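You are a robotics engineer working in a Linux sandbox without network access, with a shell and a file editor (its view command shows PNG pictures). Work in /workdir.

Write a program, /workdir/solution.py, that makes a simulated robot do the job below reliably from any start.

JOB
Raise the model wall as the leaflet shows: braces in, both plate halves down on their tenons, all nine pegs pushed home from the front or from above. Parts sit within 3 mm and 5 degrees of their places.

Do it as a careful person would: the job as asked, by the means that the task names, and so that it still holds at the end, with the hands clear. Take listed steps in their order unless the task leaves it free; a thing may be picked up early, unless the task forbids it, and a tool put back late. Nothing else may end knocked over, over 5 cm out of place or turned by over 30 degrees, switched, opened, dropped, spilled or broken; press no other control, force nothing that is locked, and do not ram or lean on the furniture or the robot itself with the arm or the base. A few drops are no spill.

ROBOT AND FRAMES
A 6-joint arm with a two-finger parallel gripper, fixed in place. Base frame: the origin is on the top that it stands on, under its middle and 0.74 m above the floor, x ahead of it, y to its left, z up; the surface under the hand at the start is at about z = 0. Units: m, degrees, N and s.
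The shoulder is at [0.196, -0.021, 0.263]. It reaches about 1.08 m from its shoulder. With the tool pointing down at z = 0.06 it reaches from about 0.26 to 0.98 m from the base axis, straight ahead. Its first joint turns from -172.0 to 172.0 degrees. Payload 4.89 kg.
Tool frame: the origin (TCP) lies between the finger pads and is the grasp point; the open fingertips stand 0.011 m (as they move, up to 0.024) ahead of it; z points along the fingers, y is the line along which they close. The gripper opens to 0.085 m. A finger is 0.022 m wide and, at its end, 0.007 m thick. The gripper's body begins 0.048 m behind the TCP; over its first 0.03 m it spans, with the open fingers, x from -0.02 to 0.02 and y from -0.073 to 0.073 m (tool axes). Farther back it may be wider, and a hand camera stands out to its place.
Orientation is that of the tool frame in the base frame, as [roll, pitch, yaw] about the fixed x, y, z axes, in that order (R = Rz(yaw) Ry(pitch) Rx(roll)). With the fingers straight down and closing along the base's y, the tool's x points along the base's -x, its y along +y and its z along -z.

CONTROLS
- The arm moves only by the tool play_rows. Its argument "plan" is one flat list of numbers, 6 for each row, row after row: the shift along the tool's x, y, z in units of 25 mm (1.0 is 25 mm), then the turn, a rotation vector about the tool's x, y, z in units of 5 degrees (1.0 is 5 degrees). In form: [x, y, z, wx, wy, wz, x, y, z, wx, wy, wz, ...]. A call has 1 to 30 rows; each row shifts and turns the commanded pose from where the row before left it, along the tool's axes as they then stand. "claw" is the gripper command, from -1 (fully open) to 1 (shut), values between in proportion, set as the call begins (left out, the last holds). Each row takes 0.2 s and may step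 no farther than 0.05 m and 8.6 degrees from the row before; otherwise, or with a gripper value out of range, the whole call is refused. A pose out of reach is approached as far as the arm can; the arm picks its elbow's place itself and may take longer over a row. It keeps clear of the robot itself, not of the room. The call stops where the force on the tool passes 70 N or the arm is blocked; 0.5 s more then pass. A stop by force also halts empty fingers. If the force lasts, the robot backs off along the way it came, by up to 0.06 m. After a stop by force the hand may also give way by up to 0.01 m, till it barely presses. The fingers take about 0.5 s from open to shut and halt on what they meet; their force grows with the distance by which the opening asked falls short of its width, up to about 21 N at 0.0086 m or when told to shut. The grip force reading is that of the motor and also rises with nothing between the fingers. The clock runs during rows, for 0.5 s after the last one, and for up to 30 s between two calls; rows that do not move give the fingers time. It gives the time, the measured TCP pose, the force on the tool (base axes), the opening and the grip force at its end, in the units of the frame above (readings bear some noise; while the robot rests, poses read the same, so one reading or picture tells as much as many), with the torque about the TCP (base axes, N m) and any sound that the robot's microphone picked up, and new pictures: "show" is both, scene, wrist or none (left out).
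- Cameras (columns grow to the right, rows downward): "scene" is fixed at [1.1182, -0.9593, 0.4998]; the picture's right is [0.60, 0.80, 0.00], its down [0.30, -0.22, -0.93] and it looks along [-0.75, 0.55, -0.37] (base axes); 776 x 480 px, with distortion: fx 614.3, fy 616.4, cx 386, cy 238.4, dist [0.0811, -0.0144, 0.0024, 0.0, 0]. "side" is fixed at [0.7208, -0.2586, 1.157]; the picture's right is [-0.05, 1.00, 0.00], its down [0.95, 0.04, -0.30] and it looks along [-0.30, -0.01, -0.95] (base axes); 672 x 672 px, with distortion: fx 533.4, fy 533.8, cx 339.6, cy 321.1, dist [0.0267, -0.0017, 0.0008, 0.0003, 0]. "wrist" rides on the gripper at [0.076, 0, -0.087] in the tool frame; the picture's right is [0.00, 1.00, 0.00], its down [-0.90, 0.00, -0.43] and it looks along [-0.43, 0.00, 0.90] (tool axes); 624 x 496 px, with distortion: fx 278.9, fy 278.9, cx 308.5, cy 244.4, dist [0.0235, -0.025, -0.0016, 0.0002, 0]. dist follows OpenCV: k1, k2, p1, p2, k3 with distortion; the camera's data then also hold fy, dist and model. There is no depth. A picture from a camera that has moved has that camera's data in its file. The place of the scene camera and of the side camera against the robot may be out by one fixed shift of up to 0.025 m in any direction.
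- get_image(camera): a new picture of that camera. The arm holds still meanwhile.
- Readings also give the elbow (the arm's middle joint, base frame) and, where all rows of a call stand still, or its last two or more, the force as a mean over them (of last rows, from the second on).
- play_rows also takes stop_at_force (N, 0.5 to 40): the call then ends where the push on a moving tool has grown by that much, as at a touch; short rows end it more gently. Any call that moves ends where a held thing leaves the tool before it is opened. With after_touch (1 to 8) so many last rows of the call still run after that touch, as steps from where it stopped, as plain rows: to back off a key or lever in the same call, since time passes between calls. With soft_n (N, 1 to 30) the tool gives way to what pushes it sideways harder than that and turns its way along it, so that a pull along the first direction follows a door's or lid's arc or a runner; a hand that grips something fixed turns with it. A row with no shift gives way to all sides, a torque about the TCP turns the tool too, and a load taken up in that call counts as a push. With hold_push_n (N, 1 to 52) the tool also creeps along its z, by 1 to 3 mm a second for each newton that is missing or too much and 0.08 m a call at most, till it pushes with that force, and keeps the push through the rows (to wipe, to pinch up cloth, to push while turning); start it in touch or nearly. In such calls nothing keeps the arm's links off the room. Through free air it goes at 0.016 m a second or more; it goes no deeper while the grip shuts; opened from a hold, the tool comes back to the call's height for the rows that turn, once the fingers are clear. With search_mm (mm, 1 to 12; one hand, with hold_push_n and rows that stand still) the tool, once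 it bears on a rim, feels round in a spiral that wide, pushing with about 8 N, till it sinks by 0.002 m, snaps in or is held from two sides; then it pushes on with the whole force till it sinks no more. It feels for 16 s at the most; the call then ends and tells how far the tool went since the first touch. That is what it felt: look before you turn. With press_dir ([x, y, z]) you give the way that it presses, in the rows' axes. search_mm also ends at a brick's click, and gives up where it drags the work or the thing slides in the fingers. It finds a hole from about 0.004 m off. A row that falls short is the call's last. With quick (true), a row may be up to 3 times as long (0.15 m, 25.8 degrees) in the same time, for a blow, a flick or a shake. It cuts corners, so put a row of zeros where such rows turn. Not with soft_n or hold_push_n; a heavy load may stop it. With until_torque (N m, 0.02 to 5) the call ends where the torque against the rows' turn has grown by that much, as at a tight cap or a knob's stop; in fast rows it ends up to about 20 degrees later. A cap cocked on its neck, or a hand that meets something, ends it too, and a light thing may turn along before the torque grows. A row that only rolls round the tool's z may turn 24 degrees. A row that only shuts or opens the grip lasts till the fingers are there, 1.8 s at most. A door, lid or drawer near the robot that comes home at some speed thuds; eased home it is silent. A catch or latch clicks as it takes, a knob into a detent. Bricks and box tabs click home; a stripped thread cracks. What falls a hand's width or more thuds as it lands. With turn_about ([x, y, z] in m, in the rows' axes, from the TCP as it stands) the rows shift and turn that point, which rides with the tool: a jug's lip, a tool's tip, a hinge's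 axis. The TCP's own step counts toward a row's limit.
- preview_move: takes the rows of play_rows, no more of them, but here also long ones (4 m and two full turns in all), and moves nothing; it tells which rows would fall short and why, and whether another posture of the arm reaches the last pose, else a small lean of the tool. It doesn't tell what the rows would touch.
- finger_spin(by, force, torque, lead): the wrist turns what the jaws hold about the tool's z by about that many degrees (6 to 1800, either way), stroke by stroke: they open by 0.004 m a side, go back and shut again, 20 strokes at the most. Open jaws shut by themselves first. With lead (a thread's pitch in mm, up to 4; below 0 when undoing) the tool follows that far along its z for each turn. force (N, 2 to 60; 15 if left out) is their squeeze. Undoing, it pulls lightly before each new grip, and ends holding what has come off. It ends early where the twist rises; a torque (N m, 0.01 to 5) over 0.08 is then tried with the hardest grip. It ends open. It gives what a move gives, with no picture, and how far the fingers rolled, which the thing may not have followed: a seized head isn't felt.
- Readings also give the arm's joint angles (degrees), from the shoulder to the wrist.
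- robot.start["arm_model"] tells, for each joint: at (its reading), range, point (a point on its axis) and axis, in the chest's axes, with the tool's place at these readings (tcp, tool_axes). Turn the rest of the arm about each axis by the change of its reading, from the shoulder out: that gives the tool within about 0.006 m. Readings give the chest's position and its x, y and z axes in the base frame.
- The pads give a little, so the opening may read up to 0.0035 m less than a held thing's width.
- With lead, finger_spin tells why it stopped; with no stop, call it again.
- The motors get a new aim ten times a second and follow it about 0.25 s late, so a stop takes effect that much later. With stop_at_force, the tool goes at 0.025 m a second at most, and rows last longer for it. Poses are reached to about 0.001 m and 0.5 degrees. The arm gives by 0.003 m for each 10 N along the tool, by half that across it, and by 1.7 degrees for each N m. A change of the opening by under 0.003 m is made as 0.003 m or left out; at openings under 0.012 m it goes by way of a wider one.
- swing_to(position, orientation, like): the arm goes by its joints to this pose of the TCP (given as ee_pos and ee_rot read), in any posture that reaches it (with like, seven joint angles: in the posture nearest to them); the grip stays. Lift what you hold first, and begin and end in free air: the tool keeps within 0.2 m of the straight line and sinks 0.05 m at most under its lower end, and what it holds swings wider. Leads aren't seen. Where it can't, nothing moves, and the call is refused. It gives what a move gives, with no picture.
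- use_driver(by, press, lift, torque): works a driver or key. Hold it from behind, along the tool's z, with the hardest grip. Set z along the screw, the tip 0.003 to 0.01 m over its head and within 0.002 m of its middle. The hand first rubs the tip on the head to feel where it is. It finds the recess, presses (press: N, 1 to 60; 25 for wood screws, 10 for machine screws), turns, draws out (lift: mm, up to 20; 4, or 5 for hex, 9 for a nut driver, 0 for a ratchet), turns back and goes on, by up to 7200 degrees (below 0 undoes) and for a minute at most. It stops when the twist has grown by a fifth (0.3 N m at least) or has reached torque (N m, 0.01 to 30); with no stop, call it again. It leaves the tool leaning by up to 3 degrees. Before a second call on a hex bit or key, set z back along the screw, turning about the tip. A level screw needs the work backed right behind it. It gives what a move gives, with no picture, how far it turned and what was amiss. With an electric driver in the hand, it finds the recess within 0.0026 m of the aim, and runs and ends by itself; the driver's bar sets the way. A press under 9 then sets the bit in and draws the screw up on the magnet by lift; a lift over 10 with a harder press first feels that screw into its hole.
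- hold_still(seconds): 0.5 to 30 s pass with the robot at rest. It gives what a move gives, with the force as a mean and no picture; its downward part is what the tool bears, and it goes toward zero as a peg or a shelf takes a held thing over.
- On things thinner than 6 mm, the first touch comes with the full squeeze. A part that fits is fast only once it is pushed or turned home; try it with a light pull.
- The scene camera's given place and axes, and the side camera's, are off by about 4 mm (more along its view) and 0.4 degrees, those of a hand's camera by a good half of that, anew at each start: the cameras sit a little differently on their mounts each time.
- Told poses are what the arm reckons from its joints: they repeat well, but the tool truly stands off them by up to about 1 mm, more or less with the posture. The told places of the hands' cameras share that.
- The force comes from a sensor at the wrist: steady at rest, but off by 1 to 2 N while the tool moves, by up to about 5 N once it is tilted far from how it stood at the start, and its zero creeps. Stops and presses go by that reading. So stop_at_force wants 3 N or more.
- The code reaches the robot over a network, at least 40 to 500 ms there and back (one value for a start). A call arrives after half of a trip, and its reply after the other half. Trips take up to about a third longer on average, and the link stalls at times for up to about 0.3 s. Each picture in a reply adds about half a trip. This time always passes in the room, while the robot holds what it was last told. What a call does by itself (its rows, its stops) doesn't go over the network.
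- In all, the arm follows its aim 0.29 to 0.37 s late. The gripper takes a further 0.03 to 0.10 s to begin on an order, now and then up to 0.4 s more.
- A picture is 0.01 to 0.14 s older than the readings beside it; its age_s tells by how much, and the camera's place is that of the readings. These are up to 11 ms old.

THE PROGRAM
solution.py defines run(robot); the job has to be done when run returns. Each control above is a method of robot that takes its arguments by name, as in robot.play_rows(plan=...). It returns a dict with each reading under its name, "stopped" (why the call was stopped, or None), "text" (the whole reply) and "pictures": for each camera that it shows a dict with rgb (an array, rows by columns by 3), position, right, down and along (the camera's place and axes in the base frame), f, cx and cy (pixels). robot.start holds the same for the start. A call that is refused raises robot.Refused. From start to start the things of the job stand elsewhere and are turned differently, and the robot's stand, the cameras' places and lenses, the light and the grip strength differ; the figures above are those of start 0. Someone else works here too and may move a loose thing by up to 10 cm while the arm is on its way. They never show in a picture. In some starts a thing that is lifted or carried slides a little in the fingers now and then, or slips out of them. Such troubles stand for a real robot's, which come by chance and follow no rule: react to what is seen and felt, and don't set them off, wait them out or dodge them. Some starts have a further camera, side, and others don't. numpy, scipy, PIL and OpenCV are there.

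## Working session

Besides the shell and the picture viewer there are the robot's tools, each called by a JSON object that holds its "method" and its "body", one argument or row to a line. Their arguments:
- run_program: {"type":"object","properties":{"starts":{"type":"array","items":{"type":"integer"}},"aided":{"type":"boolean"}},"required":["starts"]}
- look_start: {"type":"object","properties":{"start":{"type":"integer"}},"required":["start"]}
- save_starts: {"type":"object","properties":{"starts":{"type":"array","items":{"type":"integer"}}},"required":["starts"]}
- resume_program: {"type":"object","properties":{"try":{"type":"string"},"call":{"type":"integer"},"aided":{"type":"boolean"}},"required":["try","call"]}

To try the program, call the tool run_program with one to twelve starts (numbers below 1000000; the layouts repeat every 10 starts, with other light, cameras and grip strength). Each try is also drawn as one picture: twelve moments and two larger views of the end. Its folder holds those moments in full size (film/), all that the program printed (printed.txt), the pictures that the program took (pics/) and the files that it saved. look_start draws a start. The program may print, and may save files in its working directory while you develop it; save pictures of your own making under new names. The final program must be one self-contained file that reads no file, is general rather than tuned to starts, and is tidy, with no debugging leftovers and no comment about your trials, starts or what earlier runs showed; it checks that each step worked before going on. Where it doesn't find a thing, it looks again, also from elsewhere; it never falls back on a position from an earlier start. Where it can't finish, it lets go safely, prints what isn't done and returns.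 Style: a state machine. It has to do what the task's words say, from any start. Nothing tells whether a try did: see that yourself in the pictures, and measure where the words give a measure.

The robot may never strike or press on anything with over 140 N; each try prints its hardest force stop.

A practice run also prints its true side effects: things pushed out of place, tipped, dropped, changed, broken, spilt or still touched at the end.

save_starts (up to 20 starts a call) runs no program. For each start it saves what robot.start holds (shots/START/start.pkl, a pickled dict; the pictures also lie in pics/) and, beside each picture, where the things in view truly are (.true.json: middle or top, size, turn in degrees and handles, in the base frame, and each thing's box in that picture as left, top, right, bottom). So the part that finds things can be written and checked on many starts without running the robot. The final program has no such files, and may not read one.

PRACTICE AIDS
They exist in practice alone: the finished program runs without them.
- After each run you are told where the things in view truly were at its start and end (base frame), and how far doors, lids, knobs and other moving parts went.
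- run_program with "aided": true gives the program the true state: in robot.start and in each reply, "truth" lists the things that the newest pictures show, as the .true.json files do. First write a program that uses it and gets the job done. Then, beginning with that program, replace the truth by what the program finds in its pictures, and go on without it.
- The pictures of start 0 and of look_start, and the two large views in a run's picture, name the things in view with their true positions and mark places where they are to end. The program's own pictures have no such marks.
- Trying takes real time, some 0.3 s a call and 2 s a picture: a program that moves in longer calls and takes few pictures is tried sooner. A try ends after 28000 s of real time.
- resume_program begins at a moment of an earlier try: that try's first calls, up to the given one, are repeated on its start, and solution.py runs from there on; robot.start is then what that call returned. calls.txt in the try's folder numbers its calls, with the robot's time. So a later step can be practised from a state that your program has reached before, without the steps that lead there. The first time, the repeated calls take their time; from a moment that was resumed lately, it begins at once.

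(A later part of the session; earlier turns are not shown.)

```bash
cd /workdir && cat src/60* src/65*
```

```text
# ---------------------------------------------------------------- clearances and routes

STAND = Shape([box(-130, 160, -280, 120, 0, 105), box(-140, -40, -230, -130, 105, 1200)], step=8 * MM)
# All the room behind the wall's left half that the leaning leaflet may take up (the wall's frame).
LEAFLET = Shape([[box(-580, 10, 125, 450, 0, 0)[0], box(-580, 10, 270, 450, 0, 290)[1]]], step=8 * MM)
BENCH = (-0.6, 0.6, -0.3, 0.3)  # From left to right and from front to back, in the wall's frame.


def on_bench(points, margin):
    return ((points[..., :2] > np.array(BENCH[::2]) + margin) & (points[..., :2] < np.array(BENCH[1::2]) - margin)).all()


def gripper_shape(opening, cache={}):
    key = round(opening / (0.5 * MM))
    if key not in cache:
        hulls = [hull_planes(np.reshape(s, (-1, 3)) * MM) for s in hand_solids(opening) + FITTINGS]
        cache[key] = hand_points(opening), hulls
    return cache[key]


def lowest_of_hand(tool, opening):
    return apply(tool, gripper_shape(opening)[0])[:, 2].min()


def capsule(a, b, radius):
    count = 2 + int(np.linalg.norm(b - a) / 0.03)
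    return np.column_stack([np.linspace(a, b, count), np.full(count, radius)])


def spacing(a, b):
    """The least distance from points or spheres to spheres."""
    return (np.linalg.norm(a[:, None, :3] - b[:, :3], axis=2) - a[:, 3:].sum(1, keepdims=True) - b[:, 3]).min()


class Room:
    """All that is known to stand about, and the ways through it."""

    FAR = 0.04
    LEVEL = -3 * MM  # The arm may reckon the bench's top to be this low.

    def __init__(self, kinematics):
        self.kinematics = kinematics
        self.things, self.held = [], None
        self.fixtures = [Thing(STAND, pose())]

    def links(self, q):
        """Rows of spheres: the column with the shoulder, the upper arm, elbow, forearm, the wrist's two links and the flange."""
        normal, elbow, first, wrist, tool = self.kinematics.frames(q)
        base, z = self.kinematics.base, tool[:3, 2]
        second = first + self.kinematics.offset * normal
        return [np.vstack([capsule(base - 0.12 * EZ, base + 0.02 * EZ, 0.065), capsule(base, base + 0.158 * normal, 0.062)]),
                capsule(base + 0.138 * normal, elbow + 0.138 * normal, 0.055), capsule(elbow + 0.02 * normal, elbow + 0.15 * normal, 0.06),
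                capsule(elbow + 0.007 * normal, first + 0.007 * normal, 0.042), capsule(first - 0.015 * normal, second, 0.042),
                capsule(second - 0.1 * (wrist - second), wrist, 0.042), capsule(wrist - 0.02 * z, wrist + 0.08 * z, 0.042)]

    def own_room(self, links, hand):
        """How far the arm is from where it refuses to come any nearer to itself."""
        column, upper_arm, _, forearm, wrist, _, flange = links
        return min(spacing(hand, column) - 0.034, spacing(hand, upper_arm) - 0.034, spacing(wrist, column) - 0.046,
                   spacing(hand, forearm) - 0.012, spacing(flange, forearm) - 0.022,
                   self.gap(wrist[:, :3], self.fixtures[:1], wrist[:, 3]) - 0.023)

    def gap(self, points, others, radii=0.0):
        """The least distance from points (or spheres) to the other things, up to FAR."""
        least = self.FAR
        radii = np.broadcast_to(radii, len(points))
        for other in others:
            local = apply(inverse(other.pose), points)
            outside = np.linalg.norm(np.maximum(np.abs(local - other.shape.centre) - other.shape.half, 0), axis=1)
            near = outside - radii < least
            if near.any():
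                least = min(least, (np.maximum(other.shape.depth(local[near]), np.where(outside[near] > 0, outside[near], -1))
                                    - radii[near]).min())
        return least

    def hand_gap(self, tool, opening, others):
        points, hulls = gripper_shape(opening)
        points = apply(tool, points)
        others = [o for o in others if np.linalg.norm(o.centre - tool[:3, 3]) < o.shape.radius + 0.22]
        least = min(self.gap(points, others), points[:, 2].min() - self.LEVEL)
        if others and least < 0.02:
            local = apply(inverse(tool), np.vstack([apply(o.pose, o.shape.outline) for o in others]))
            local = local[(np.abs(local[:, :2]).max(1) < 0.11) & (local[:, 2] < 0.045)]
            for hull in hulls if len(local) else ():
                least = min(least, max((local @ hull[:, :3].T + hull[:, 3]).max(1).min(), least - 0.005))
        return least

    def load_gap(self, tool, load, others):
        T = load.at(tool)
        points = apply(T, load.shape.outline)
        others = [o for o in others if np.linalg.norm(o.centre - apply(T, load.shape.centre)) < o.shape.radius + load.shape.radius + self.FAR]
        least = min(self.gap(points, others), points[:, 2].min() - self.LEVEL)
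        if others:
            least = min(least, self.gap(np.vstack([apply(o.pose, o.shape.outline) for o in others]), [Thing(load.shape, T)]))
        return least

    def clearance(self, tool, opening, load=None, ignore=()):
        """How near the arm, the hand and its load come to anything; far below zero if out of reach."""
        q = self.kinematics.solve(tool)
        if q is None or self.kinematics.slack(q) < 1:
            return -1.0
        others = [t for t in self.things + self.fixtures if not t.held and t not in ignore]
        links = self.links(q)
        moving = np.vstack(links)[6:]
        least = min(self.gap(moving[:, :3], others, moving[:, 3]) + 0.005, (moving[:, 2] - moving[:, 3]).min(),
                    3 * self.own_room(links, apply(tool, gripper_shape(opening)[0][::6])), self.hand_gap(tool, opening, others))
        if load:
            least = min(least, self.load_gap(tool, load, others), spacing(apply(load.at(tool), load.shape.outline[::3]), np.vstack(links[:6])))
        return least

    def sweep(self, A, B):
        """Poses from after A up to B, with the joints turning evenly."""
        a, b = self.kinematics.solve(A), self.kinematics.solve(B)
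        if a is None or b is None:
            return None
        count = 1
        while True:
            poses = [self.kinematics.tool(a + s * (b - a)) for s in np.linspace(0, 1, count + 1)]
            steps = np.array([apart(P, Q) for P, Q in zip(poses, poses[1:])]).max(0) / (0.04, 7.8)
            if steps.max() <= 1:
                return poses[1:]
            count = max(count + 1, int(count * steps.max()))

    def routes(self, A, B, opening, margin):
        """Clear ways from A to B: out along the fingers and up, across by the joints, and in again."""
        known = {}

        def clearance(T):
            key = np.round(T, 4).tobytes()
            if key not in known:
                known[key] = self.clearance(T, opening, self.held)
            return known[key]

        def leg(end):
            """The ways out from an end, each clear as far as that end allows."""
            for back, up in itertools.product((0, 0.06, 0.13), (0, 0.05, 0.11, 0.19, 0.28)):
                behind = end @ shift(z=-back)
                poses = (line(end, behind, 0.02) if back else []) + (line(behind, moved(behind, up * EZ), 0.03) if up else [])
                yield back + up, [end] + poses

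        def clear(poses, ends):
            for T in poses[len(poses) // 2:] + poses[:len(poses) // 2]:
                need = min([margin] + [clearance(E) - 0.002 + 0.1 * apart(T, E)[0] for E in ends])
                if clearance(T) < need:
                    return False
            return True

        if clearance(B) < 0:
            return
        ways = sorted(itertools.product(leg(A), leg(B)), key=lambda way: way[0][0] + way[1][0])
        for (_, out), (_, back_in) in ways:
            if clear(out, [A]) and clear(back_in, [B]):
                across = self.sweep(out[-1], back_in[-1])
                if across and clear(across + [pose((P[:3, 3] + Q[:3, 3]) / 2, Q[:3, :3]) for P, Q in zip(across, across[1:])], [A, B]):
                    yield out[1:] + across[:-1] + back_in[::-1]


# ---------------------------------------------------------------- the leaflet's steps and the grips

class Place:
    """A part's seat in the wall's frame, the way in and its length, the points that lead, and the places that take it.

    For a peg, draw is the direction in which the tenon's hole lies off the plate's until the peg draws them together.
    """

    CLEAR = 3.2 * MM

    def __init__(self, name, shape, seat, way, travel, tips, hosts=(), draw=np.zeros(3)):
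        self.name, self.shape, self.seat, self.hosts, self.draw = name, shape, seat, hosts, draw
        self.way, self.travel, self.tips = way, travel * MM, np.array(tips) * MM
        self.part, self.home, self.failures = None, False, 0

    def mouth(self, tool, wall):
        """The tool's pose just before the joint, given its pose at the seat."""
        return moved(tool, -(self.travel + self.CLEAR) * wall[:3, :3] @ self.way)

    def stations(self, tool, wall):
        """The poses on the way there; the joint is measured from the first and the last."""
        mouth, way = self.mouth(tool, wall), wall[:3, :3] @ self.way
        if self.shape is BRACE:
            return [mouth @ shift(z=-0.05), mouth]
        if self.shape in PLATES:
            return [moved(mouth, -0.025 * way - 0.078 * wall[:3, 1]), moved(mouth, -0.015 * way), mouth]
        if self.shape is PEG:
            return [moved(mouth, -0.035 * way), moved(mouth, -0.02 * way)]
        return [moved(mouth, -0.025 * way), mouth]


def leaflet():
    """The leaflet's steps, each a list of places."""
    shoulder = SILL_TOP + POST_HEIGHT
    posts = [Place(f"the {name} post", POST, shift(x * MM, 0, SILL_TOP * MM), -EZ, 26, [(x, 0, SILL_TOP - 26)])
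             for name, x in zip(("left", "middle", "right"), POSTS_X)]
    braces, draws = [], {}
    for number, (k, side) in enumerate(((0, 1), (1, -1), (1, 1), (2, -1)), 1):
        centre = np.array([POSTS_X[k] + side * (POST_WIDTH + BRACE_RUN) / 2, 0, shoulder - BRACE_RUN / 2]) * MM
        seat = pose(centre, axes(side * EY, side * EX + EZ))
        braces.append(Place(f"brace {number}", BRACE, seat, -side * EX, 18.8, [(POSTS_X[k], 0, shoulder - BRACE_RUN)], [posts[k]]))
        draws[POSTS_X[k] + side * (POST_WIDTH // 2 + BRACE_RUN)] = unit(side * EX - EZ)
    lower = Place("the lower plate half", LOWER, shift(z=shoulder * MM), -EZ, 21, [(x, 0, shoulder) for x in LOWER_HOLES_X],
                  [posts[0], braces[0], braces[1], posts[1]])
    upper = Place("the upper plate half", UPPER, shift(z=shoulder * MM), -EZ, 24, [(x, 0, shoulder) for x in UPPER_HOLES_X],
                  [braces[2], braces[3], posts[2]])
    holes = [(upper, (s * LAP_PEG_X, 0, PLATE_HEIGHT), EZ) for s in (-1, 1)]
    holes += [(plate, (x, -HALF_DEPTH, PEG_HOLE_Z), -EY) for plate, row in ((lower, LOWER_HOLES_X), (upper, UPPER_HOLES_X)) for x in row]
    pegs = []
    for number, (plate, mouth, out) in enumerate(holes, 1):
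        mouth = mouth + shoulder * EZ
        pegs.append(Place(f"peg {number}", PEG, pose(mouth * MM, axes(out, EX)), -out, PEG_SHANK, [mouth - PEG_SHANK * out],
                          [plate], draws.get(mouth[0], np.zeros(3))))
    return [posts, braces, [lower], [upper], pegs[:2], pegs[2:]]


class Grip:
    """The tool's pose in a part's frame, the width held, and how much less it is liked than the best.

    With a roll, the hand leans sideways to take the part, which then turns to lie flat on the pads.
    """

    def __init__(self, centre, z, x, depth, width, cost, roll=0):
        self.width, self.cost = width * MM, cost
        middle, back = pose(np.array(centre) * MM, axes(z, x)), shift(z=depth * MM - fingertip(self.width))
        self.pose, self.taking = middle @ back, middle @ turn(EX, roll) @ back


def leaning(z, towards, degrees):
    return np.cos(degrees * DEG) * np.array(z) + np.sin(degrees * DEG) * np.array(towards)


def post_grips():
    for side, lean, height in itertools.product((EX, -EX, EY, -EY), (45, 37, 53, 30, 60, 22), (70, 55, 90, 110)):
        # No deeper than keeps the post's edge off the fingers' links.
        depth = min(10, 45 - (20 if side[0] else 22) / np.cos(lean * DEG) - 13 * np.tan(lean * DEG))
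        yield Grip((0, 0, height), leaning(-side, -EZ, lean), -EZ, depth, 44 if side[0] else 40,
                   abs(lean - 42) / 15 + abs(height - 70) / 15 + max(0, -depth) / 12)


def brace_grips():
    for face, end, along, roll in itertools.product((1, -1), (1, -1), (0, 6, -6, 12, -12), (0, 7, -7, 14, -14)):
        yield Grip((along, 0, 0), -face * EZ, end * EX, 6.5 - abs(roll) * 0.28, 21, abs(along) / 12 + abs(roll) / 5, roll)


def plate_grips(balance):
    for end, offset, lean in itertools.product((1, -1), (0, -12, 12, -25, 25), (0, 15, -15, 30, -30)):
        yield Grip((balance + offset, 0, PLATE_HEIGHT), leaning(-EZ, EX, lean), end * EX, 30, 44, abs(offset) / 8 + abs(lean) / 15)


def peg_grips():
    """Along the peg for one that stands, and across it for one that lies."""
    for angle in range(0, 360, 45):
        side = leaning(EX, EY, angle)
        for lean, cost in ((0, 0), (-12, 0.3), (-24, 1), (-33, 2), (12, 2), (24, 4)):
            yield Grip((0, 0, 10), leaning(-EZ, side, lean), side, 6.5 - abs(lean) / 9, 13, cost)
        for lean, roll in itertools.product((-90, -105, -75, -60, 90, 105, 75, 60), (0, 8, -8, 15, -15)):
            along, across = np.cos(lean * DEG), abs(np.sin(lean * DEG))
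            depth = (5 - 11 * abs(along + 0.085) - 0.26 * abs(roll)) / across
            yield Grip((0, 0, 10 - 10 * along), leaning(-EZ, side, lean), leaning(side, EZ, lean), depth, 13,
                       5 + (lean > 0) + abs(roll) / 8 + abs(along), roll)


def turning_grips(centre, sides):
    """Grips that only serve to lay a part down anew: for each side that it may lie on, the depth and the width."""
    for (side, depth, width), end, lean in itertools.product(sides, (1, -1), (0, 20, -20)):
        yield Grip(centre, leaning(side, EX, lean), end * EX, depth, width, abs(lean) / 15)


BALANCE = {LOWER: -119, UPPER: 128}
GRIPS = {POST: list(post_grips()), BRACE: list(brace_grips()), PEG: list(peg_grips()),
         **{plate: list(plate_grips(x)) for plate, x in BALANCE.items()}}
TURNING_GRIPS = {BRACE: list(turning_grips((0, 0, 0), [(EY, 3, 18), (-EY, 3, 18)])),
                 **{plate: list(turning_grips((x, 0, 24), [(EY, 0, 48), (-EY, 0, 48), (EZ, -2, 44)])) for plate, x in BALANCE.items()}}
SYMMETRIES = {POST: [np.eye(4), turn(EZ, 180)], BRACE: [np.eye(4), turn(EY, 180)], LOWER: [np.eye(4)], UPPER: [np.eye(4)],
              PEG: [turn(EZ, angle) for angle in range(0, 360, 45)]}

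JAW_ROOMS = {14 * MM: 0, 9 * MM: 0.4, 5.5 * MM: 1.2}  # How much wider than a part the jaws may open, and the cost.
BERTHS = list(itertools.product((-0.1, 0.05, -0.25, 0.2, -0.4, 0.35), (-0.2, -0.14)))  # Where to lay parts (the wall's frame).


class Handling:
    """One way to bring a part to a place or, with a berth, to another pose on the bench."""

    def __init__(self, place, part, grip, opening, cost, symmetry=np.eye(4), berth=None):
        self.place, self.part, self.grip, self.opening = place, part, grip, opening
        self.cost, self.symmetry, self.berth = cost, symmetry, berth


class Planner:
    """Chooses which part goes where next, and how it is held. Misses are extra costs for grips that have failed."""

    def __init__(self, room, wall, misses):
        self.room, self.wall, self.misses = room, wall, misses

    def difficulty(self, poses, opening, part):
        """A cost for working at these poses: infinite if one is blocked, and high if they are cramped."""
        cost, kinematics = 0.0, self.room.kinematics
        for tool in poses:
            clearance = self.room.clearance(tool, opening, ignore=[part])
            if clearance < 1 * MM:
                return np.inf
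            slack = kinematics.slack(kinematics.solve(tool))
            cost = max(cost, max(0, 1 - clearance / (8 * MM)) + 4 * max(0, 1 - slack / 12) ** 2 + 0.6 * max(0, 1 - slack / 30))
        return cost

    def picking(self, part, grip):
        """The cost of taking the part by this grip, and how far to open for it."""
        tool = part.pose @ grip.taking
        options = [(np.inf, 0.0)]
        if tool[2, 2] < -0.4 and lowest_of_hand(tool, grip.width) > part.lowest + 0.5 * MM:
            for room, cost in JAW_ROOMS.items():
                opening = grip.width + room
                if cost < min(options)[0] and self.room.hand_gap(tool, opening, [part]) > 0.5 * MM:
                    options.append((cost + self.difficulty([tool, tool @ shift(z=-0.06), moved(tool, 0.06 * EZ)], opening, part), opening))
        return min(options)

    def placing(self, place, part, tool_in_part, width):
        tool = self.wall @ place.seat @ tool_in_part
        last = moved(tool, -4 * MM * (place.shape is PEG) * self.wall[:3, :3] @ place.way)
        return self.difficulty([last, last @ shift(z=-0.05), place.mouth(tool, self.wall), place.stations(tool, self.wall)[0]],
                               width + 7 * MM, part)

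    def best(self, place, parts):
        """The best way to bring one of these parts to the place, or None."""
        best, bound, placings = None, np.inf, {}
        for grip, part in itertools.product(sorted(GRIPS[place.shape], key=lambda g: g.cost), parts):
            cost = grip.cost + self.misses[grip]
            picking, opening = self.picking(part, grip) if cost < bound else (np.inf, 0)
            cost += picking
            for symmetry in SYMMETRIES[place.shape]:
                if cost < bound:
                    key = (np.round(symmetry @ grip.pose, 4) + 0.0).tobytes()
                    if key not in placings:
                        placings[key] = self.placing(place, part, symmetry @ grip.pose, grip.width)
                    if cost + placings[key] < bound:
                        bound = cost + placings[key]
                        best = Handling(place, part, grip, opening, bound, symmetry)
        return best

    def first(self, places, parts):
        """The handling to begin with so that the other parts can still be fetched and set."""
        known = {}

        def outlook(places, parts):
            if not places or not parts:
                return 0.0, None
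            if (places, parts) not in known:
                options = [(1e4, None)]
                for place, part in itertools.product(places, parts):
                    handling = self.best(place, [part])
                    if handling:
                        lying, part.pose = part.pose, self.wall @ place.seat
                        options.append((handling.cost ** 2 + outlook(places - {place}, parts - {part})[0] * 0.99, handling))
                        part.pose = lying
                known[places, parts] = min(options, key=lambda option: option[0])
            return known[places, parts]

        return outlook(frozenset(places), frozenset(parts))[1]

    def rests(self, part, sides):
        """Poses in which the part could lie clear of all else, with one of these sides down."""
        others = [thing for thing in self.room.things if thing is not part]
        for (x, y), yaw, side in itertools.product(BERTHS, range(0, 360, 30), sides):
            rest = shift(x, y) @ turn(EZ, yaw) @ resting(part.shape, nearest_side(part.shape, side))
            if on_bench(apply(rest, part.shape.corners), 0.03) and self.room.gap(apply(self.wall @ rest, part.shape.outline), others) > 0.03:
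                yield self.wall @ rest

    def laying(self, part, hold, width, rest):
        """The cost of letting the part go so that it comes to this rest, and its pose when it is let go.

        Where the hand would have to lie on the bench, the part is left on its edge to tip over.
        """
        tool, berth, opening = rest @ hold, rest, width + 9 * MM
        if abs(tool[2, 2]) < 0.3:
            berth = about(apply(rest, part.shape.centre), np.cross(tool[:3, 2], -EZ), 32) @ rest
            tool = berth @ hold
        if tool[2, 2] > -0.4:
            return np.inf, None
        lift = EZ * max(-Thing(part.shape, berth).lowest, 1.5 * MM - lowest_of_hand(tool, opening))
        tool = moved(tool, lift)
        return self.difficulty([tool, tool @ shift(z=-0.06), moved(tool, 0.06 * EZ)], opening, part), moved(berth, lift)

    def berths(self, held):
        """Poses in which a held part may be let go."""
        hold = inverse(held.pose)
        for rest in self.rests(held, [hold[:3, 2]]):
            cost, berth = self.laying(held, hold, 44 * MM, rest)
            if cost < 1:
                yield berth

    def restaging(self, place, part):
        """A way to lay a part down anew so that it can then be brought to the place, or None."""
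        grips = GRIPS[part.shape] + TURNING_GRIPS.get(part.shape, [])
        takes = [Handling(place, part, grip, opening, grip.cost + self.misses[grip] + cost)
                 for grip in grips for cost, opening in [self.picking(part, grip)] if cost < np.inf]
        takes = sorted(takes, key=lambda take: take.cost)[:6]
        # A plate that lies upside down is turned over in two goes.
        halfway = part.shape in PLATES and part.pose[2, 2] < -0.5
        sides = [EY, -EY] if halfway else {BRACE: [-EZ, EZ], LOWER: [-EZ], UPPER: [-EZ]}.get(part.shape, [-part.pose[2, :3]])

        def options():
            for rest in self.rests(part, sides):
                layings = [(*self.laying(part, take.grip.pose, take.grip.width, rest), take) for take in takes]
                cost, berth, take = min(layings, key=lambda laying: laying[0] + laying[2].cost)
                lying, part.pose = part.pose, rest
                onward = cost < np.inf and (take if halfway else self.best(place, [part]))
                part.pose = lying
                if onward:
                    yield Handling(place, part, take.grip, take.opening, take.cost + cost + onward.cost, berth=berth)

        return min(itertools.islice(options(), 10), key=lambda option: option.cost, default=None) if takes else None
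```

```bash
cd /workdir && cat src/70* src/80*
```

```text
# ---------------------------------------------------------------- the arm

class Trouble(Exception):
    """A step didn't go as planned."""


class Slipped(Trouble):
    """What the hand held has left it."""


class Amiss(Trouble):
    """What has been built doesn't look as it should."""


class Arm:
    """Moves the tool through poses, and keeps what the robot last told."""

    def __init__(self, robot):
        self.robot = robot
        self.kinematics = Kinematics(robot.start)
        self.read(robot.start)
        self.aim = self.tool
        self.camera = HandCamera(inverse(self.tool) @ camera_pose(robot.start["pictures"]["wrist"]))

    def read(self, reply):
        self.reply = reply
        self.tool = pose(reply["ee_pos"], Rotation.from_euler("xyz", reply["ee_rot"], degrees=True).as_matrix())
        self.force, self.moment = np.array(reply["ft_force"]), np.array(reply["moment"])
        self.opening = reply["grip_width"]

    def rows(self, poses):
        steps = [inverse(A) @ B for A, B in zip([self.aim] + poses, poses)]
        return [float(v) for step in steps for v in np.append(step[:3, 3] / 0.025, rotvec(step) / DEG / 5)]

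    def can_follow(self, poses):
        """Asks the robot whether it would get through these poses."""
        some = poses[::-1][::1 + (len(poses) - 1) // 30][::-1]
        try:
            return not self.robot.preview_move(plan=self.rows(some)).get("would fall short")
        except self.robot.Refused:
            return False

    def play(self, poses, rest=0, **options):
        """Runs through the poses; returns why the robot stopped short, if it did."""
        poses = list(poses)
        poses += [poses[-1] if poses else self.aim] * rest
        for first in range(0, len(poses), 30):
            chunk, last = poses[first:first + 30], first + 30 >= len(poses)
            self.read(self.robot.play_rows(plan=self.rows(chunk), **{k: v for k, v in options.items() if last or k != "show"}))
            stopped = self.reply["stopped"] or ("out of reach" if "out of reach" in self.reply["text"] else None)
            if stopped:
                self.aim = self.tool if "now the measured one" in stopped else self.nearest([self.aim] + chunk)
                if "left the tool" in stopped:
                    raise Slipped("the part slipped out of the fingers")
                return stopped
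            self.aim = chunk[-1]
        return None

    def nearest(self, poses):
        """The pose on a path that the tool has got to."""
        fine = [T for A, B in zip(poses, poses[1:]) for T in [A] + line(A, B, 0.3 * MM, 0.2)]
        best = min(fine, key=lambda T: np.dot(apart(T, self.tool), (1, 0.002)))
        return best if np.dot(apart(best, self.tool), (1, 0.002)) < 0.01 else self.tool

    def grip(self, opening):
        """Sets the fingers to an opening; 0 is the hardest grip."""
        claw = np.interp(opening, (0, 7.9 * MM, 47.2 * MM, 71.9 * MM, FULL_OPENING), (1, 0.8, -0.1, -0.7, -1))
        self.play([], rest=6, claw=float(claw))

    def picture(self):
        return View(self.robot.get_image(camera="wrist")["pictures"]["wrist"], self.camera, self.tool, self.opening)

    def move(self, poses, **options):
        """A move through free air that ends at rest. The commanded pose drifts, so it is taken anew from the readings."""
        stopped = self.play(poses, rest=2, **options)
        if stopped:
            raise Trouble(stopped)
        self.aim = pose((self.aim[:3, 3] + self.tool[:3, 3]) / 2, self.aim[:3, :3] @ spin(0.3 * rotvec(inverse(self.aim) @ self.tool)))

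    def look(self, poses=()):
        """Ends such a move with a picture of the hand's camera."""
        self.move(poses, show="wrist")
        return View(self.reply["pictures"]["wrist"], self.camera, self.tool, self.opening)

    def settle(self, goal, points, way):
        """Brings points that ride with the tool to where the goal has them, closely in all but the given direction."""
        for allowed in (0.45, 0.5, 0.6, 0.8, np.inf):
            self.move(line(self.aim, goal, 0.012, 4))
            misses = np.cross(apply(self.tool, points) - apply(goal, points), way)
            if np.linalg.norm(misses, axis=1).max() < allowed * MM and apart(self.tool, goal)[1] < allowed:
                break
            # The arm ignores very small steps, so it comes again from farther off.
            self.play([moved(self.aim, -2 * MM * way) @ turn(EX, 0.5)], rest=1)

    def feed(self, way, distance, force, course=None):
        """Advances step by step till the tool has gone the distance or pushes with this force.

        It goes straight, unless a course gives the pose for each distance along the way.
        """
        start, origin, free = self.aim, self.tool[:3, 3], self.force
        ahead = 0.0
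        while ahead < distance + force * 0.4 * MM + 2 * MM:
            left = distance - (self.tool[:3, 3] - origin) @ way
            if left < 0.5 * MM or (free - self.force) @ way > force or np.linalg.norm(self.force - free) > force + 15:
                break
            ahead += np.clip(left, 1 * MM, 2.5 * MM)
            if self.play([course(ahead) if course else moved(start, ahead * way)], rest=1):
                break

# ---------------------------------------------------------------- looking about and getting about

KIT = {BLOCK: 1, POST: 3, BRACE: 4, LOWER: 1, UPPER: 1, PEG: 9}
# How far a part can sit off the wall's own pose, about the points that lead it in (mm, degrees).
PLAY = {POST: (0.4, 0.4, 0.4, 0.8, 0.8, 0.3), BRACE: (0.7, 0.7, 0.7, 1.5, 1.5, 1.5), PEG: (0.4, 0.4, 0.4, 1, 1, 1),
        LOWER: (1, 1, 1, 0.6, 0.4, 0.4), UPPER: (1, 1, 1, 0.6, 0.4, 0.4)}


class Bench:
    """The arm in the room: it travels, looks, and keeps the room's things up to date."""

    def __init__(self, robot):
        self.arm = Arm(robot)
        self.room = Room(self.arm.kinematics)
        self.sill = self.wall = None
        self.built = {}  # Each thing in the wall, and its pose in the wall's frame.
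        self.stocked = []  # The pegs that stand in their block.

    # ---- getting about

    def route(self, goal):
        """A clear route; a load stays over the bench if it can."""
        def over_bench(route):
            return not self.room.held or on_bench(np.array([apply(inverse(self.wall) @ T, self.room.held.centre) for T in route]), 0.06)

        for margin, wanted in ((0.02, over_bench), (0.02, bool), (0.008, bool)):
            routes = itertools.islice(self.room.routes(self.arm.aim, goal, self.arm.opening, margin), 30)
            for route in itertools.islice(filter(wanted, routes), 8):
                if self.arm.can_follow(route):
                    return route
        return None

    def travel(self, goal):
        """Goes to the goal by a clear route and takes a picture there."""
        poses = self.route(goal)
        if poses is None:
            raise Trouble("no clear route")
        return self.arm.look(poses)

    def viewpoints(self, target, distance, sight, heading):
        """Poses of the tool that show the target, with their cost.

        The camera should look along sight, with its picture's bottom towards heading (None: any way).
        """
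        kinematics = self.arm.kinematics
        here = kinematics.joints(self.arm.reply)
        outward = unit((target - kinematics.base) * (1, 1, 0))
        upright = axes(sight, (outward if heading is None else heading) - 0.3 * EZ)
        leans = [(0, 0)] + [(size, way) for size in (12, 25, 40) for way in range(0, 360, 60)]
        for (size, way), roll, farther in itertools.product(leans, (0, 20, -20, 45, -45, 90, -90, 135, -135), (1, 1.25, 1.7)):
            frame = pose(target, upright) @ turn(leaning(EX, EY, way), size) @ turn(EZ, roll - 90)
            tool = frame @ shift(z=-distance * farther) @ turn(EX, -14) @ inverse(self.arm.camera.mount)
            q = kinematics.solve(tool)
            if q is not None and kinematics.slack(q) > 8:
                yield size / 12 + abs(roll) / (200 if heading is None else 25) + 8 * (farther - 1) + np.abs(q - here).max(), tool

    def view(self, target, distance, sight=-EZ, heading=None):
        """A picture of the target from the best place that the arm can get to."""
        options = sorted(self.viewpoints(target, distance, unit(sight), heading), key=lambda option: option[0])
        clear = (tool for _, tool in options if self.room.clearance(tool, self.arm.opening, self.room.held) > 0.025)
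        for tool in itertools.islice(clear, 6):
            poses = self.route(tool)
            if poses is not None:
                return self.arm.look(poses)
        raise Trouble("no place to look from")

    def wall_views(self, *requests):
        """Such pictures, with target, distance, sight and heading in the wall's frame; those that can't be had are left out."""
        wall, views = self.sill.pose, []
        for point, distance, sight, heading in requests:
            with contextlib.suppress(Trouble):
                views.append(self.view(apply(wall, np.array(point)), distance, wall[:3, :3] @ sight,
                                       None if heading is None else wall[:3, :3] @ heading))
        return views

    def place_views(self, place, aside=0.0):
        """A picture across the way in, which shows how deep a part sits."""
        sight = 0.45 * EY - EZ if place.way[1] else EY - 0.45 * EZ
        return self.wall_views((apply(place.seat, place.shape.centre), 0.2, sight + aside * EX, -EY))

    def sweep(self):
        return self.wall_views(*[((x, -0.05, 0), 0.48, -EZ, -EY) for x in (0.4, 0.12, -0.16, -0.44)])

    # ---- what stands and lies about

    def find_sill(self, distance):
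        arm, base = self.arm, self.arm.kinematics.base
        arm.play(line(arm.aim, moved(arm.aim, max(0.0, 0.42 - arm.aim[2, 3]) * EZ), 0.04), claw=-1.0)
        for bearing in (-20, 20, -55, 55, 0, -85, 90):
            target = base * (1, 1, 0) + 0.4 * leaning(EX, EY, bearing)
            view = self.view(target, distance, heading=unit(target - base))
            found = Finder([view], [], pose(target), (-0.45, 0.45, -0.45, 0.45), 5 * MM).find(SILL)
            if found and view.sees(apply(found[0].pose, SILL.outline), ()).mean() > 0.8:
                self.sill = found[0]
                self.room.things = [self.sill]
                self.room.fixtures[1:] = [Thing(LEAFLET, self.sill.pose)]
                return
        raise Trouble("the sill is nowhere to be seen")

    def calibrate(self):
        """Finds where the camera truly sits, from views of the sill from all sides."""
        stations = [(-0.12, EX * 0.6, -EX), (-0.1, EY * 0.7, -EY), (-0.08, -EX * 0.6, EX), (0.0, -EY * 0.3, -EY), (0.1, EY * 0.5, -EX)]
        views = self.wall_views(*[((x, 0, 0.04), 0.26, slant - EZ, heading) for x, slant, heading in stations])
        told = self.arm.camera.mount
        if len(views) < 3 or calibrate(self.sill, views).support < 0.6:
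            self.arm.camera.mount = told
            raise Trouble("the sill doesn't look as it should")
        return views

    def survey(self, distance):
        """Finds the sill from this distance, calibrates the camera and finds the loose parts."""
        self.find_sill(distance)
        near, far = self.calibrate(), self.sweep()
        self.built = {self.sill: pose()}
        finder = Finder(far, self.room.things, self.sill.pose, BENCH, 3 * MM)
        for shape in (BLOCK, POST, BRACE, LOWER, UPPER):
            found = finder.find(shape, KIT[shape])
            finder.pass_over(found)
            self.room.things += found
        guesses = [Guess([thing], pose(thing.centre), (2, 2, 1.5, 0.3, 0.3, 1)) for thing in self.room.things]
        refine(guesses, near + far, self.room.things, farthest=0.7, play=0.3 * MM, free_mount=True)
        self.wall = self.sill.pose
        self.stock_pegs(far, 0.0)

    def loose(self, shape=None):
        return [t for t in self.room.things if t not in self.built and not t.held and shape in (None, t.shape)]

    def missing(self):
        """A shape for each thing of the kit that isn't accounted for."""
        return [shape for shape in KIT for _ in range(KIT[shape] - sum(thing.shape is shape for thing in self.room.things))]

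    def forget(self, thing):
        for gone in [thing] + (self.stocked if thing.shape is BLOCK else []):
            self.room.things.remove(gone)
            self.built.pop(gone, None)
        self.stocked = [peg for peg in self.stocked if peg in self.room.things]
        if self.room.held is thing:
            self.room.held = None

    def standing(self, peg, views):
        """How clearly the views show a peg in its hole of the block."""
        return self.fit([Thing(PEG, peg.pose)], views, peg.pose, (0.5, 0.5, 0.5, 0.5, 0.5, 0.5), farthest=0.7).support

    def stock_pegs(self, views, least):
        """Puts the missing pegs down to those holes of the block where they show best, if they show this clearly."""
        holes = itertools.product((-BLOCK_PITCH, 0, BLOCK_PITCH), (-BLOCK_PITCH, 0, BLOCK_PITCH), [BLOCK_TOP])
        pegs = [Thing(PEG, block.pose @ pose(np.array(hole) * MM)) for hole in holes for block in self.loose(BLOCK)]
        shown = {peg: self.standing(peg, views) for peg in pegs if not any(overlap(peg, other) for other in self.stocked)}
        found = [peg for peg in sorted(shown, key=shown.get, reverse=True)[:self.missing().count(PEG)] if shown[peg] >= least]
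        self.stocked += found
        self.room.things += found

    def review(self, views):
        """Brings the loose things that these views show up to date, and forgets those that are gone."""
        for thing in self.loose():
            if thing in self.room.things and thing not in self.stocked:
                others = [other for other in self.room.things if other is not thing]
                showing = [view for view in views if view.sees(apply(thing.pose, thing.shape.outline), others).mean() > 0.6]
                if showing and not self.still_there(thing, sorted(showing, key=lambda view: -view.worth(thing))[:1], 0.7):
                    self.forget(thing)

    def finder(self, views, shape, point, reach):
        """A finder for the bench around a point of the wall's frame."""
        extent = np.clip(np.repeat(point[:2], 2) + reach * np.array([-1, 1, -1, 1]), np.repeat(BENCH[::2], 2), np.repeat(BENCH[1::2], 2))
        return Finder(views, self.room.things, self.wall, extent, 1.5 * MM if shape is PEG else 3 * MM)

    def look_into(self, hint):
        """Looks closely at what may be a missing thing, and takes it up if it is."""
        point, shape = apply(inverse(self.wall), hint.centre), hint.shape
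        sights = (-EZ, 0.3 * EX - 0.2 * np.sign(point[1]) * EY - EZ)
        views = self.wall_views(*[(point, max(0.22, 2.2 * shape.radius), sight, None) for sight in sights])
        found = self.finder(views, shape, point, 2 * shape.radius + 0.03).find(shape, fallen=True) if views else []
        self.room.things += found
        if found and shape is BLOCK:
            self.stock_pegs(views, 0.4)

    def lookouts(self, spot, thorough):
        """Views for a search, each lot with the middle and the reach of its patch."""
        if spot is not None:
            point = np.clip(apply(inverse(self.wall), spot), (BENCH[0], BENCH[2], 0), (BENCH[1], BENCH[3], 0))
            yield self.wall_views((point, 0.4, -EZ, None)), point, 0.3
        if self.missing():
            yield self.sweep(), np.zeros(3), 1.0
        for y, x in itertools.product((-0.15, 0.15), np.linspace(-0.45, 0.45, 5)) if thorough else ():
            if self.missing():
                yield self.wall_views(((x, y, 0), 0.3, -EZ - 2 * y * EY, None)), np.array([x, y, 0]), 0.25

    def search(self, spot, thorough):
        """Looks for what is missing: around the spot, over the whole bench and, if thorough, from near by."""
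        for views, point, reach in self.lookouts(spot, thorough):
            self.review(views)
            if views and PEG in self.missing():
                self.stock_pegs(views, 0.75)
            for shape in KIT:
                if views and shape in self.missing():
                    for hint in self.finder(views, shape, point, reach).find(shape, 3, fallen=True, least=0.45):
                        if shape in self.missing():
                            self.look_into(hint)

    # ---- measuring

    def fit(self, things, views, frame, spread, farthest=0.35):
        if not views:
            raise Trouble("no place to look from")
        guess = Guess(things, frame, spread)
        scan(guess, views, self.room.things, farthest + 0.1)
        refine([guess], views, self.room.things, farthest)
        return guess

    def still_there(self, thing, views, farthest=0.35):
        """Measures a loose thing anew; false if the views don't show it near its known pose."""
        together = self.loose(BLOCK) + self.stocked if thing.shape is BLOCK else [thing]
        guess = self.fit(together, views, pose(thing.centre), (2.5, 2.5, 1.5, 0.2, 0.2, min(4, 0.15 / thing.shape.radius)), farthest)
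        if guess.support < 0.6:
            guess.set(np.zeros(6))
        return guess.support >= 0.6

    def fit_load(self, view):
        """Measures how the held part sits between the pads, where it may have slid or swung."""
        load, pads = self.room.held, shift(z=fingertip(view.opening) - 10 * MM)
        support, found = 0.0, load.pose
        for play in (1.5, 4, 9):
            guess = self.fit([load], [view], pads, (play, 0.5, play, 0.5, play, 0.5))
            if guess.support > support + 0.07:
                support, found = guess.support, load.pose
            guess.set(np.zeros(6))
            if support > 0.75:
                break
        if support < 0.55:
            raise Trouble("the part doesn't sit in the fingers as it should")
        load.pose = found

    def fit_wall(self, views, place):
        """Places all that is built as the arm now reckons it near this place."""
        for thing, seat in self.built.items():
            thing.pose = self.wall @ seat
        standing = [thing for thing in self.built if thing is not place.part]
        if self.fit(standing, views, self.wall @ pose(place.tips.mean(0)), (1.5, 2, 1.5, 0.15, 0.15, 0.15)).support < 0.4:
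            raise Amiss("the wall doesn't look as it should")

    def fit_seated(self, place, views, travel=0.0):
        """Measures a part in its place, where its depth is in doubt by about this travel (mm); tells how clearly it shows."""
        spread = np.array(PLAY[place.shape], float) + travel * np.append(np.abs(place.way), [0, 0, 0])
        return self.fit([place.part], views, self.sill.pose @ pose(place.tips.mean(0)), spread).support

    def fit_hosts(self, views, place):
        for host in place.hosts:
            if self.fit_seated(host, views) < 0.45:
                raise Amiss(f"{host.name} doesn't show where it belongs")

    def fit_joint(self, views, place):
        """Measures the wall and then, unless there are several, the part that takes this place's part."""
        self.fit_wall(views, place)
        if len(place.hosts) == 1:
            self.fit_hosts(views, place)

    def remember(self, part):
        self.built[part] = inverse(self.sill.pose) @ part.pose

    def seat(self, place):
        """The pose of a place's seat as its hosts now stand."""
        back = inverse(self.sill.pose)
        points = place.tips + 18 * MM * EZ * (len(place.hosts) > 1)
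        offsets = np.array([apply(back @ host.part.pose @ inverse(host.seat), point) - point
                            for host, point in zip(place.hosts, points)] or [np.zeros(3)])
        if len(offsets) == 1:
            return self.sill.pose @ pose(offsets[0]) @ place.seat
        slope, offset = np.polyfit(points[:, 0], offsets[:, 1], 1)
        middle = (offsets[:, 0].min() + offsets[:, 0].max()) / 2
        return self.sill.pose @ shift(middle, offset) @ turn(EZ, slope / DEG) @ place.seat
```

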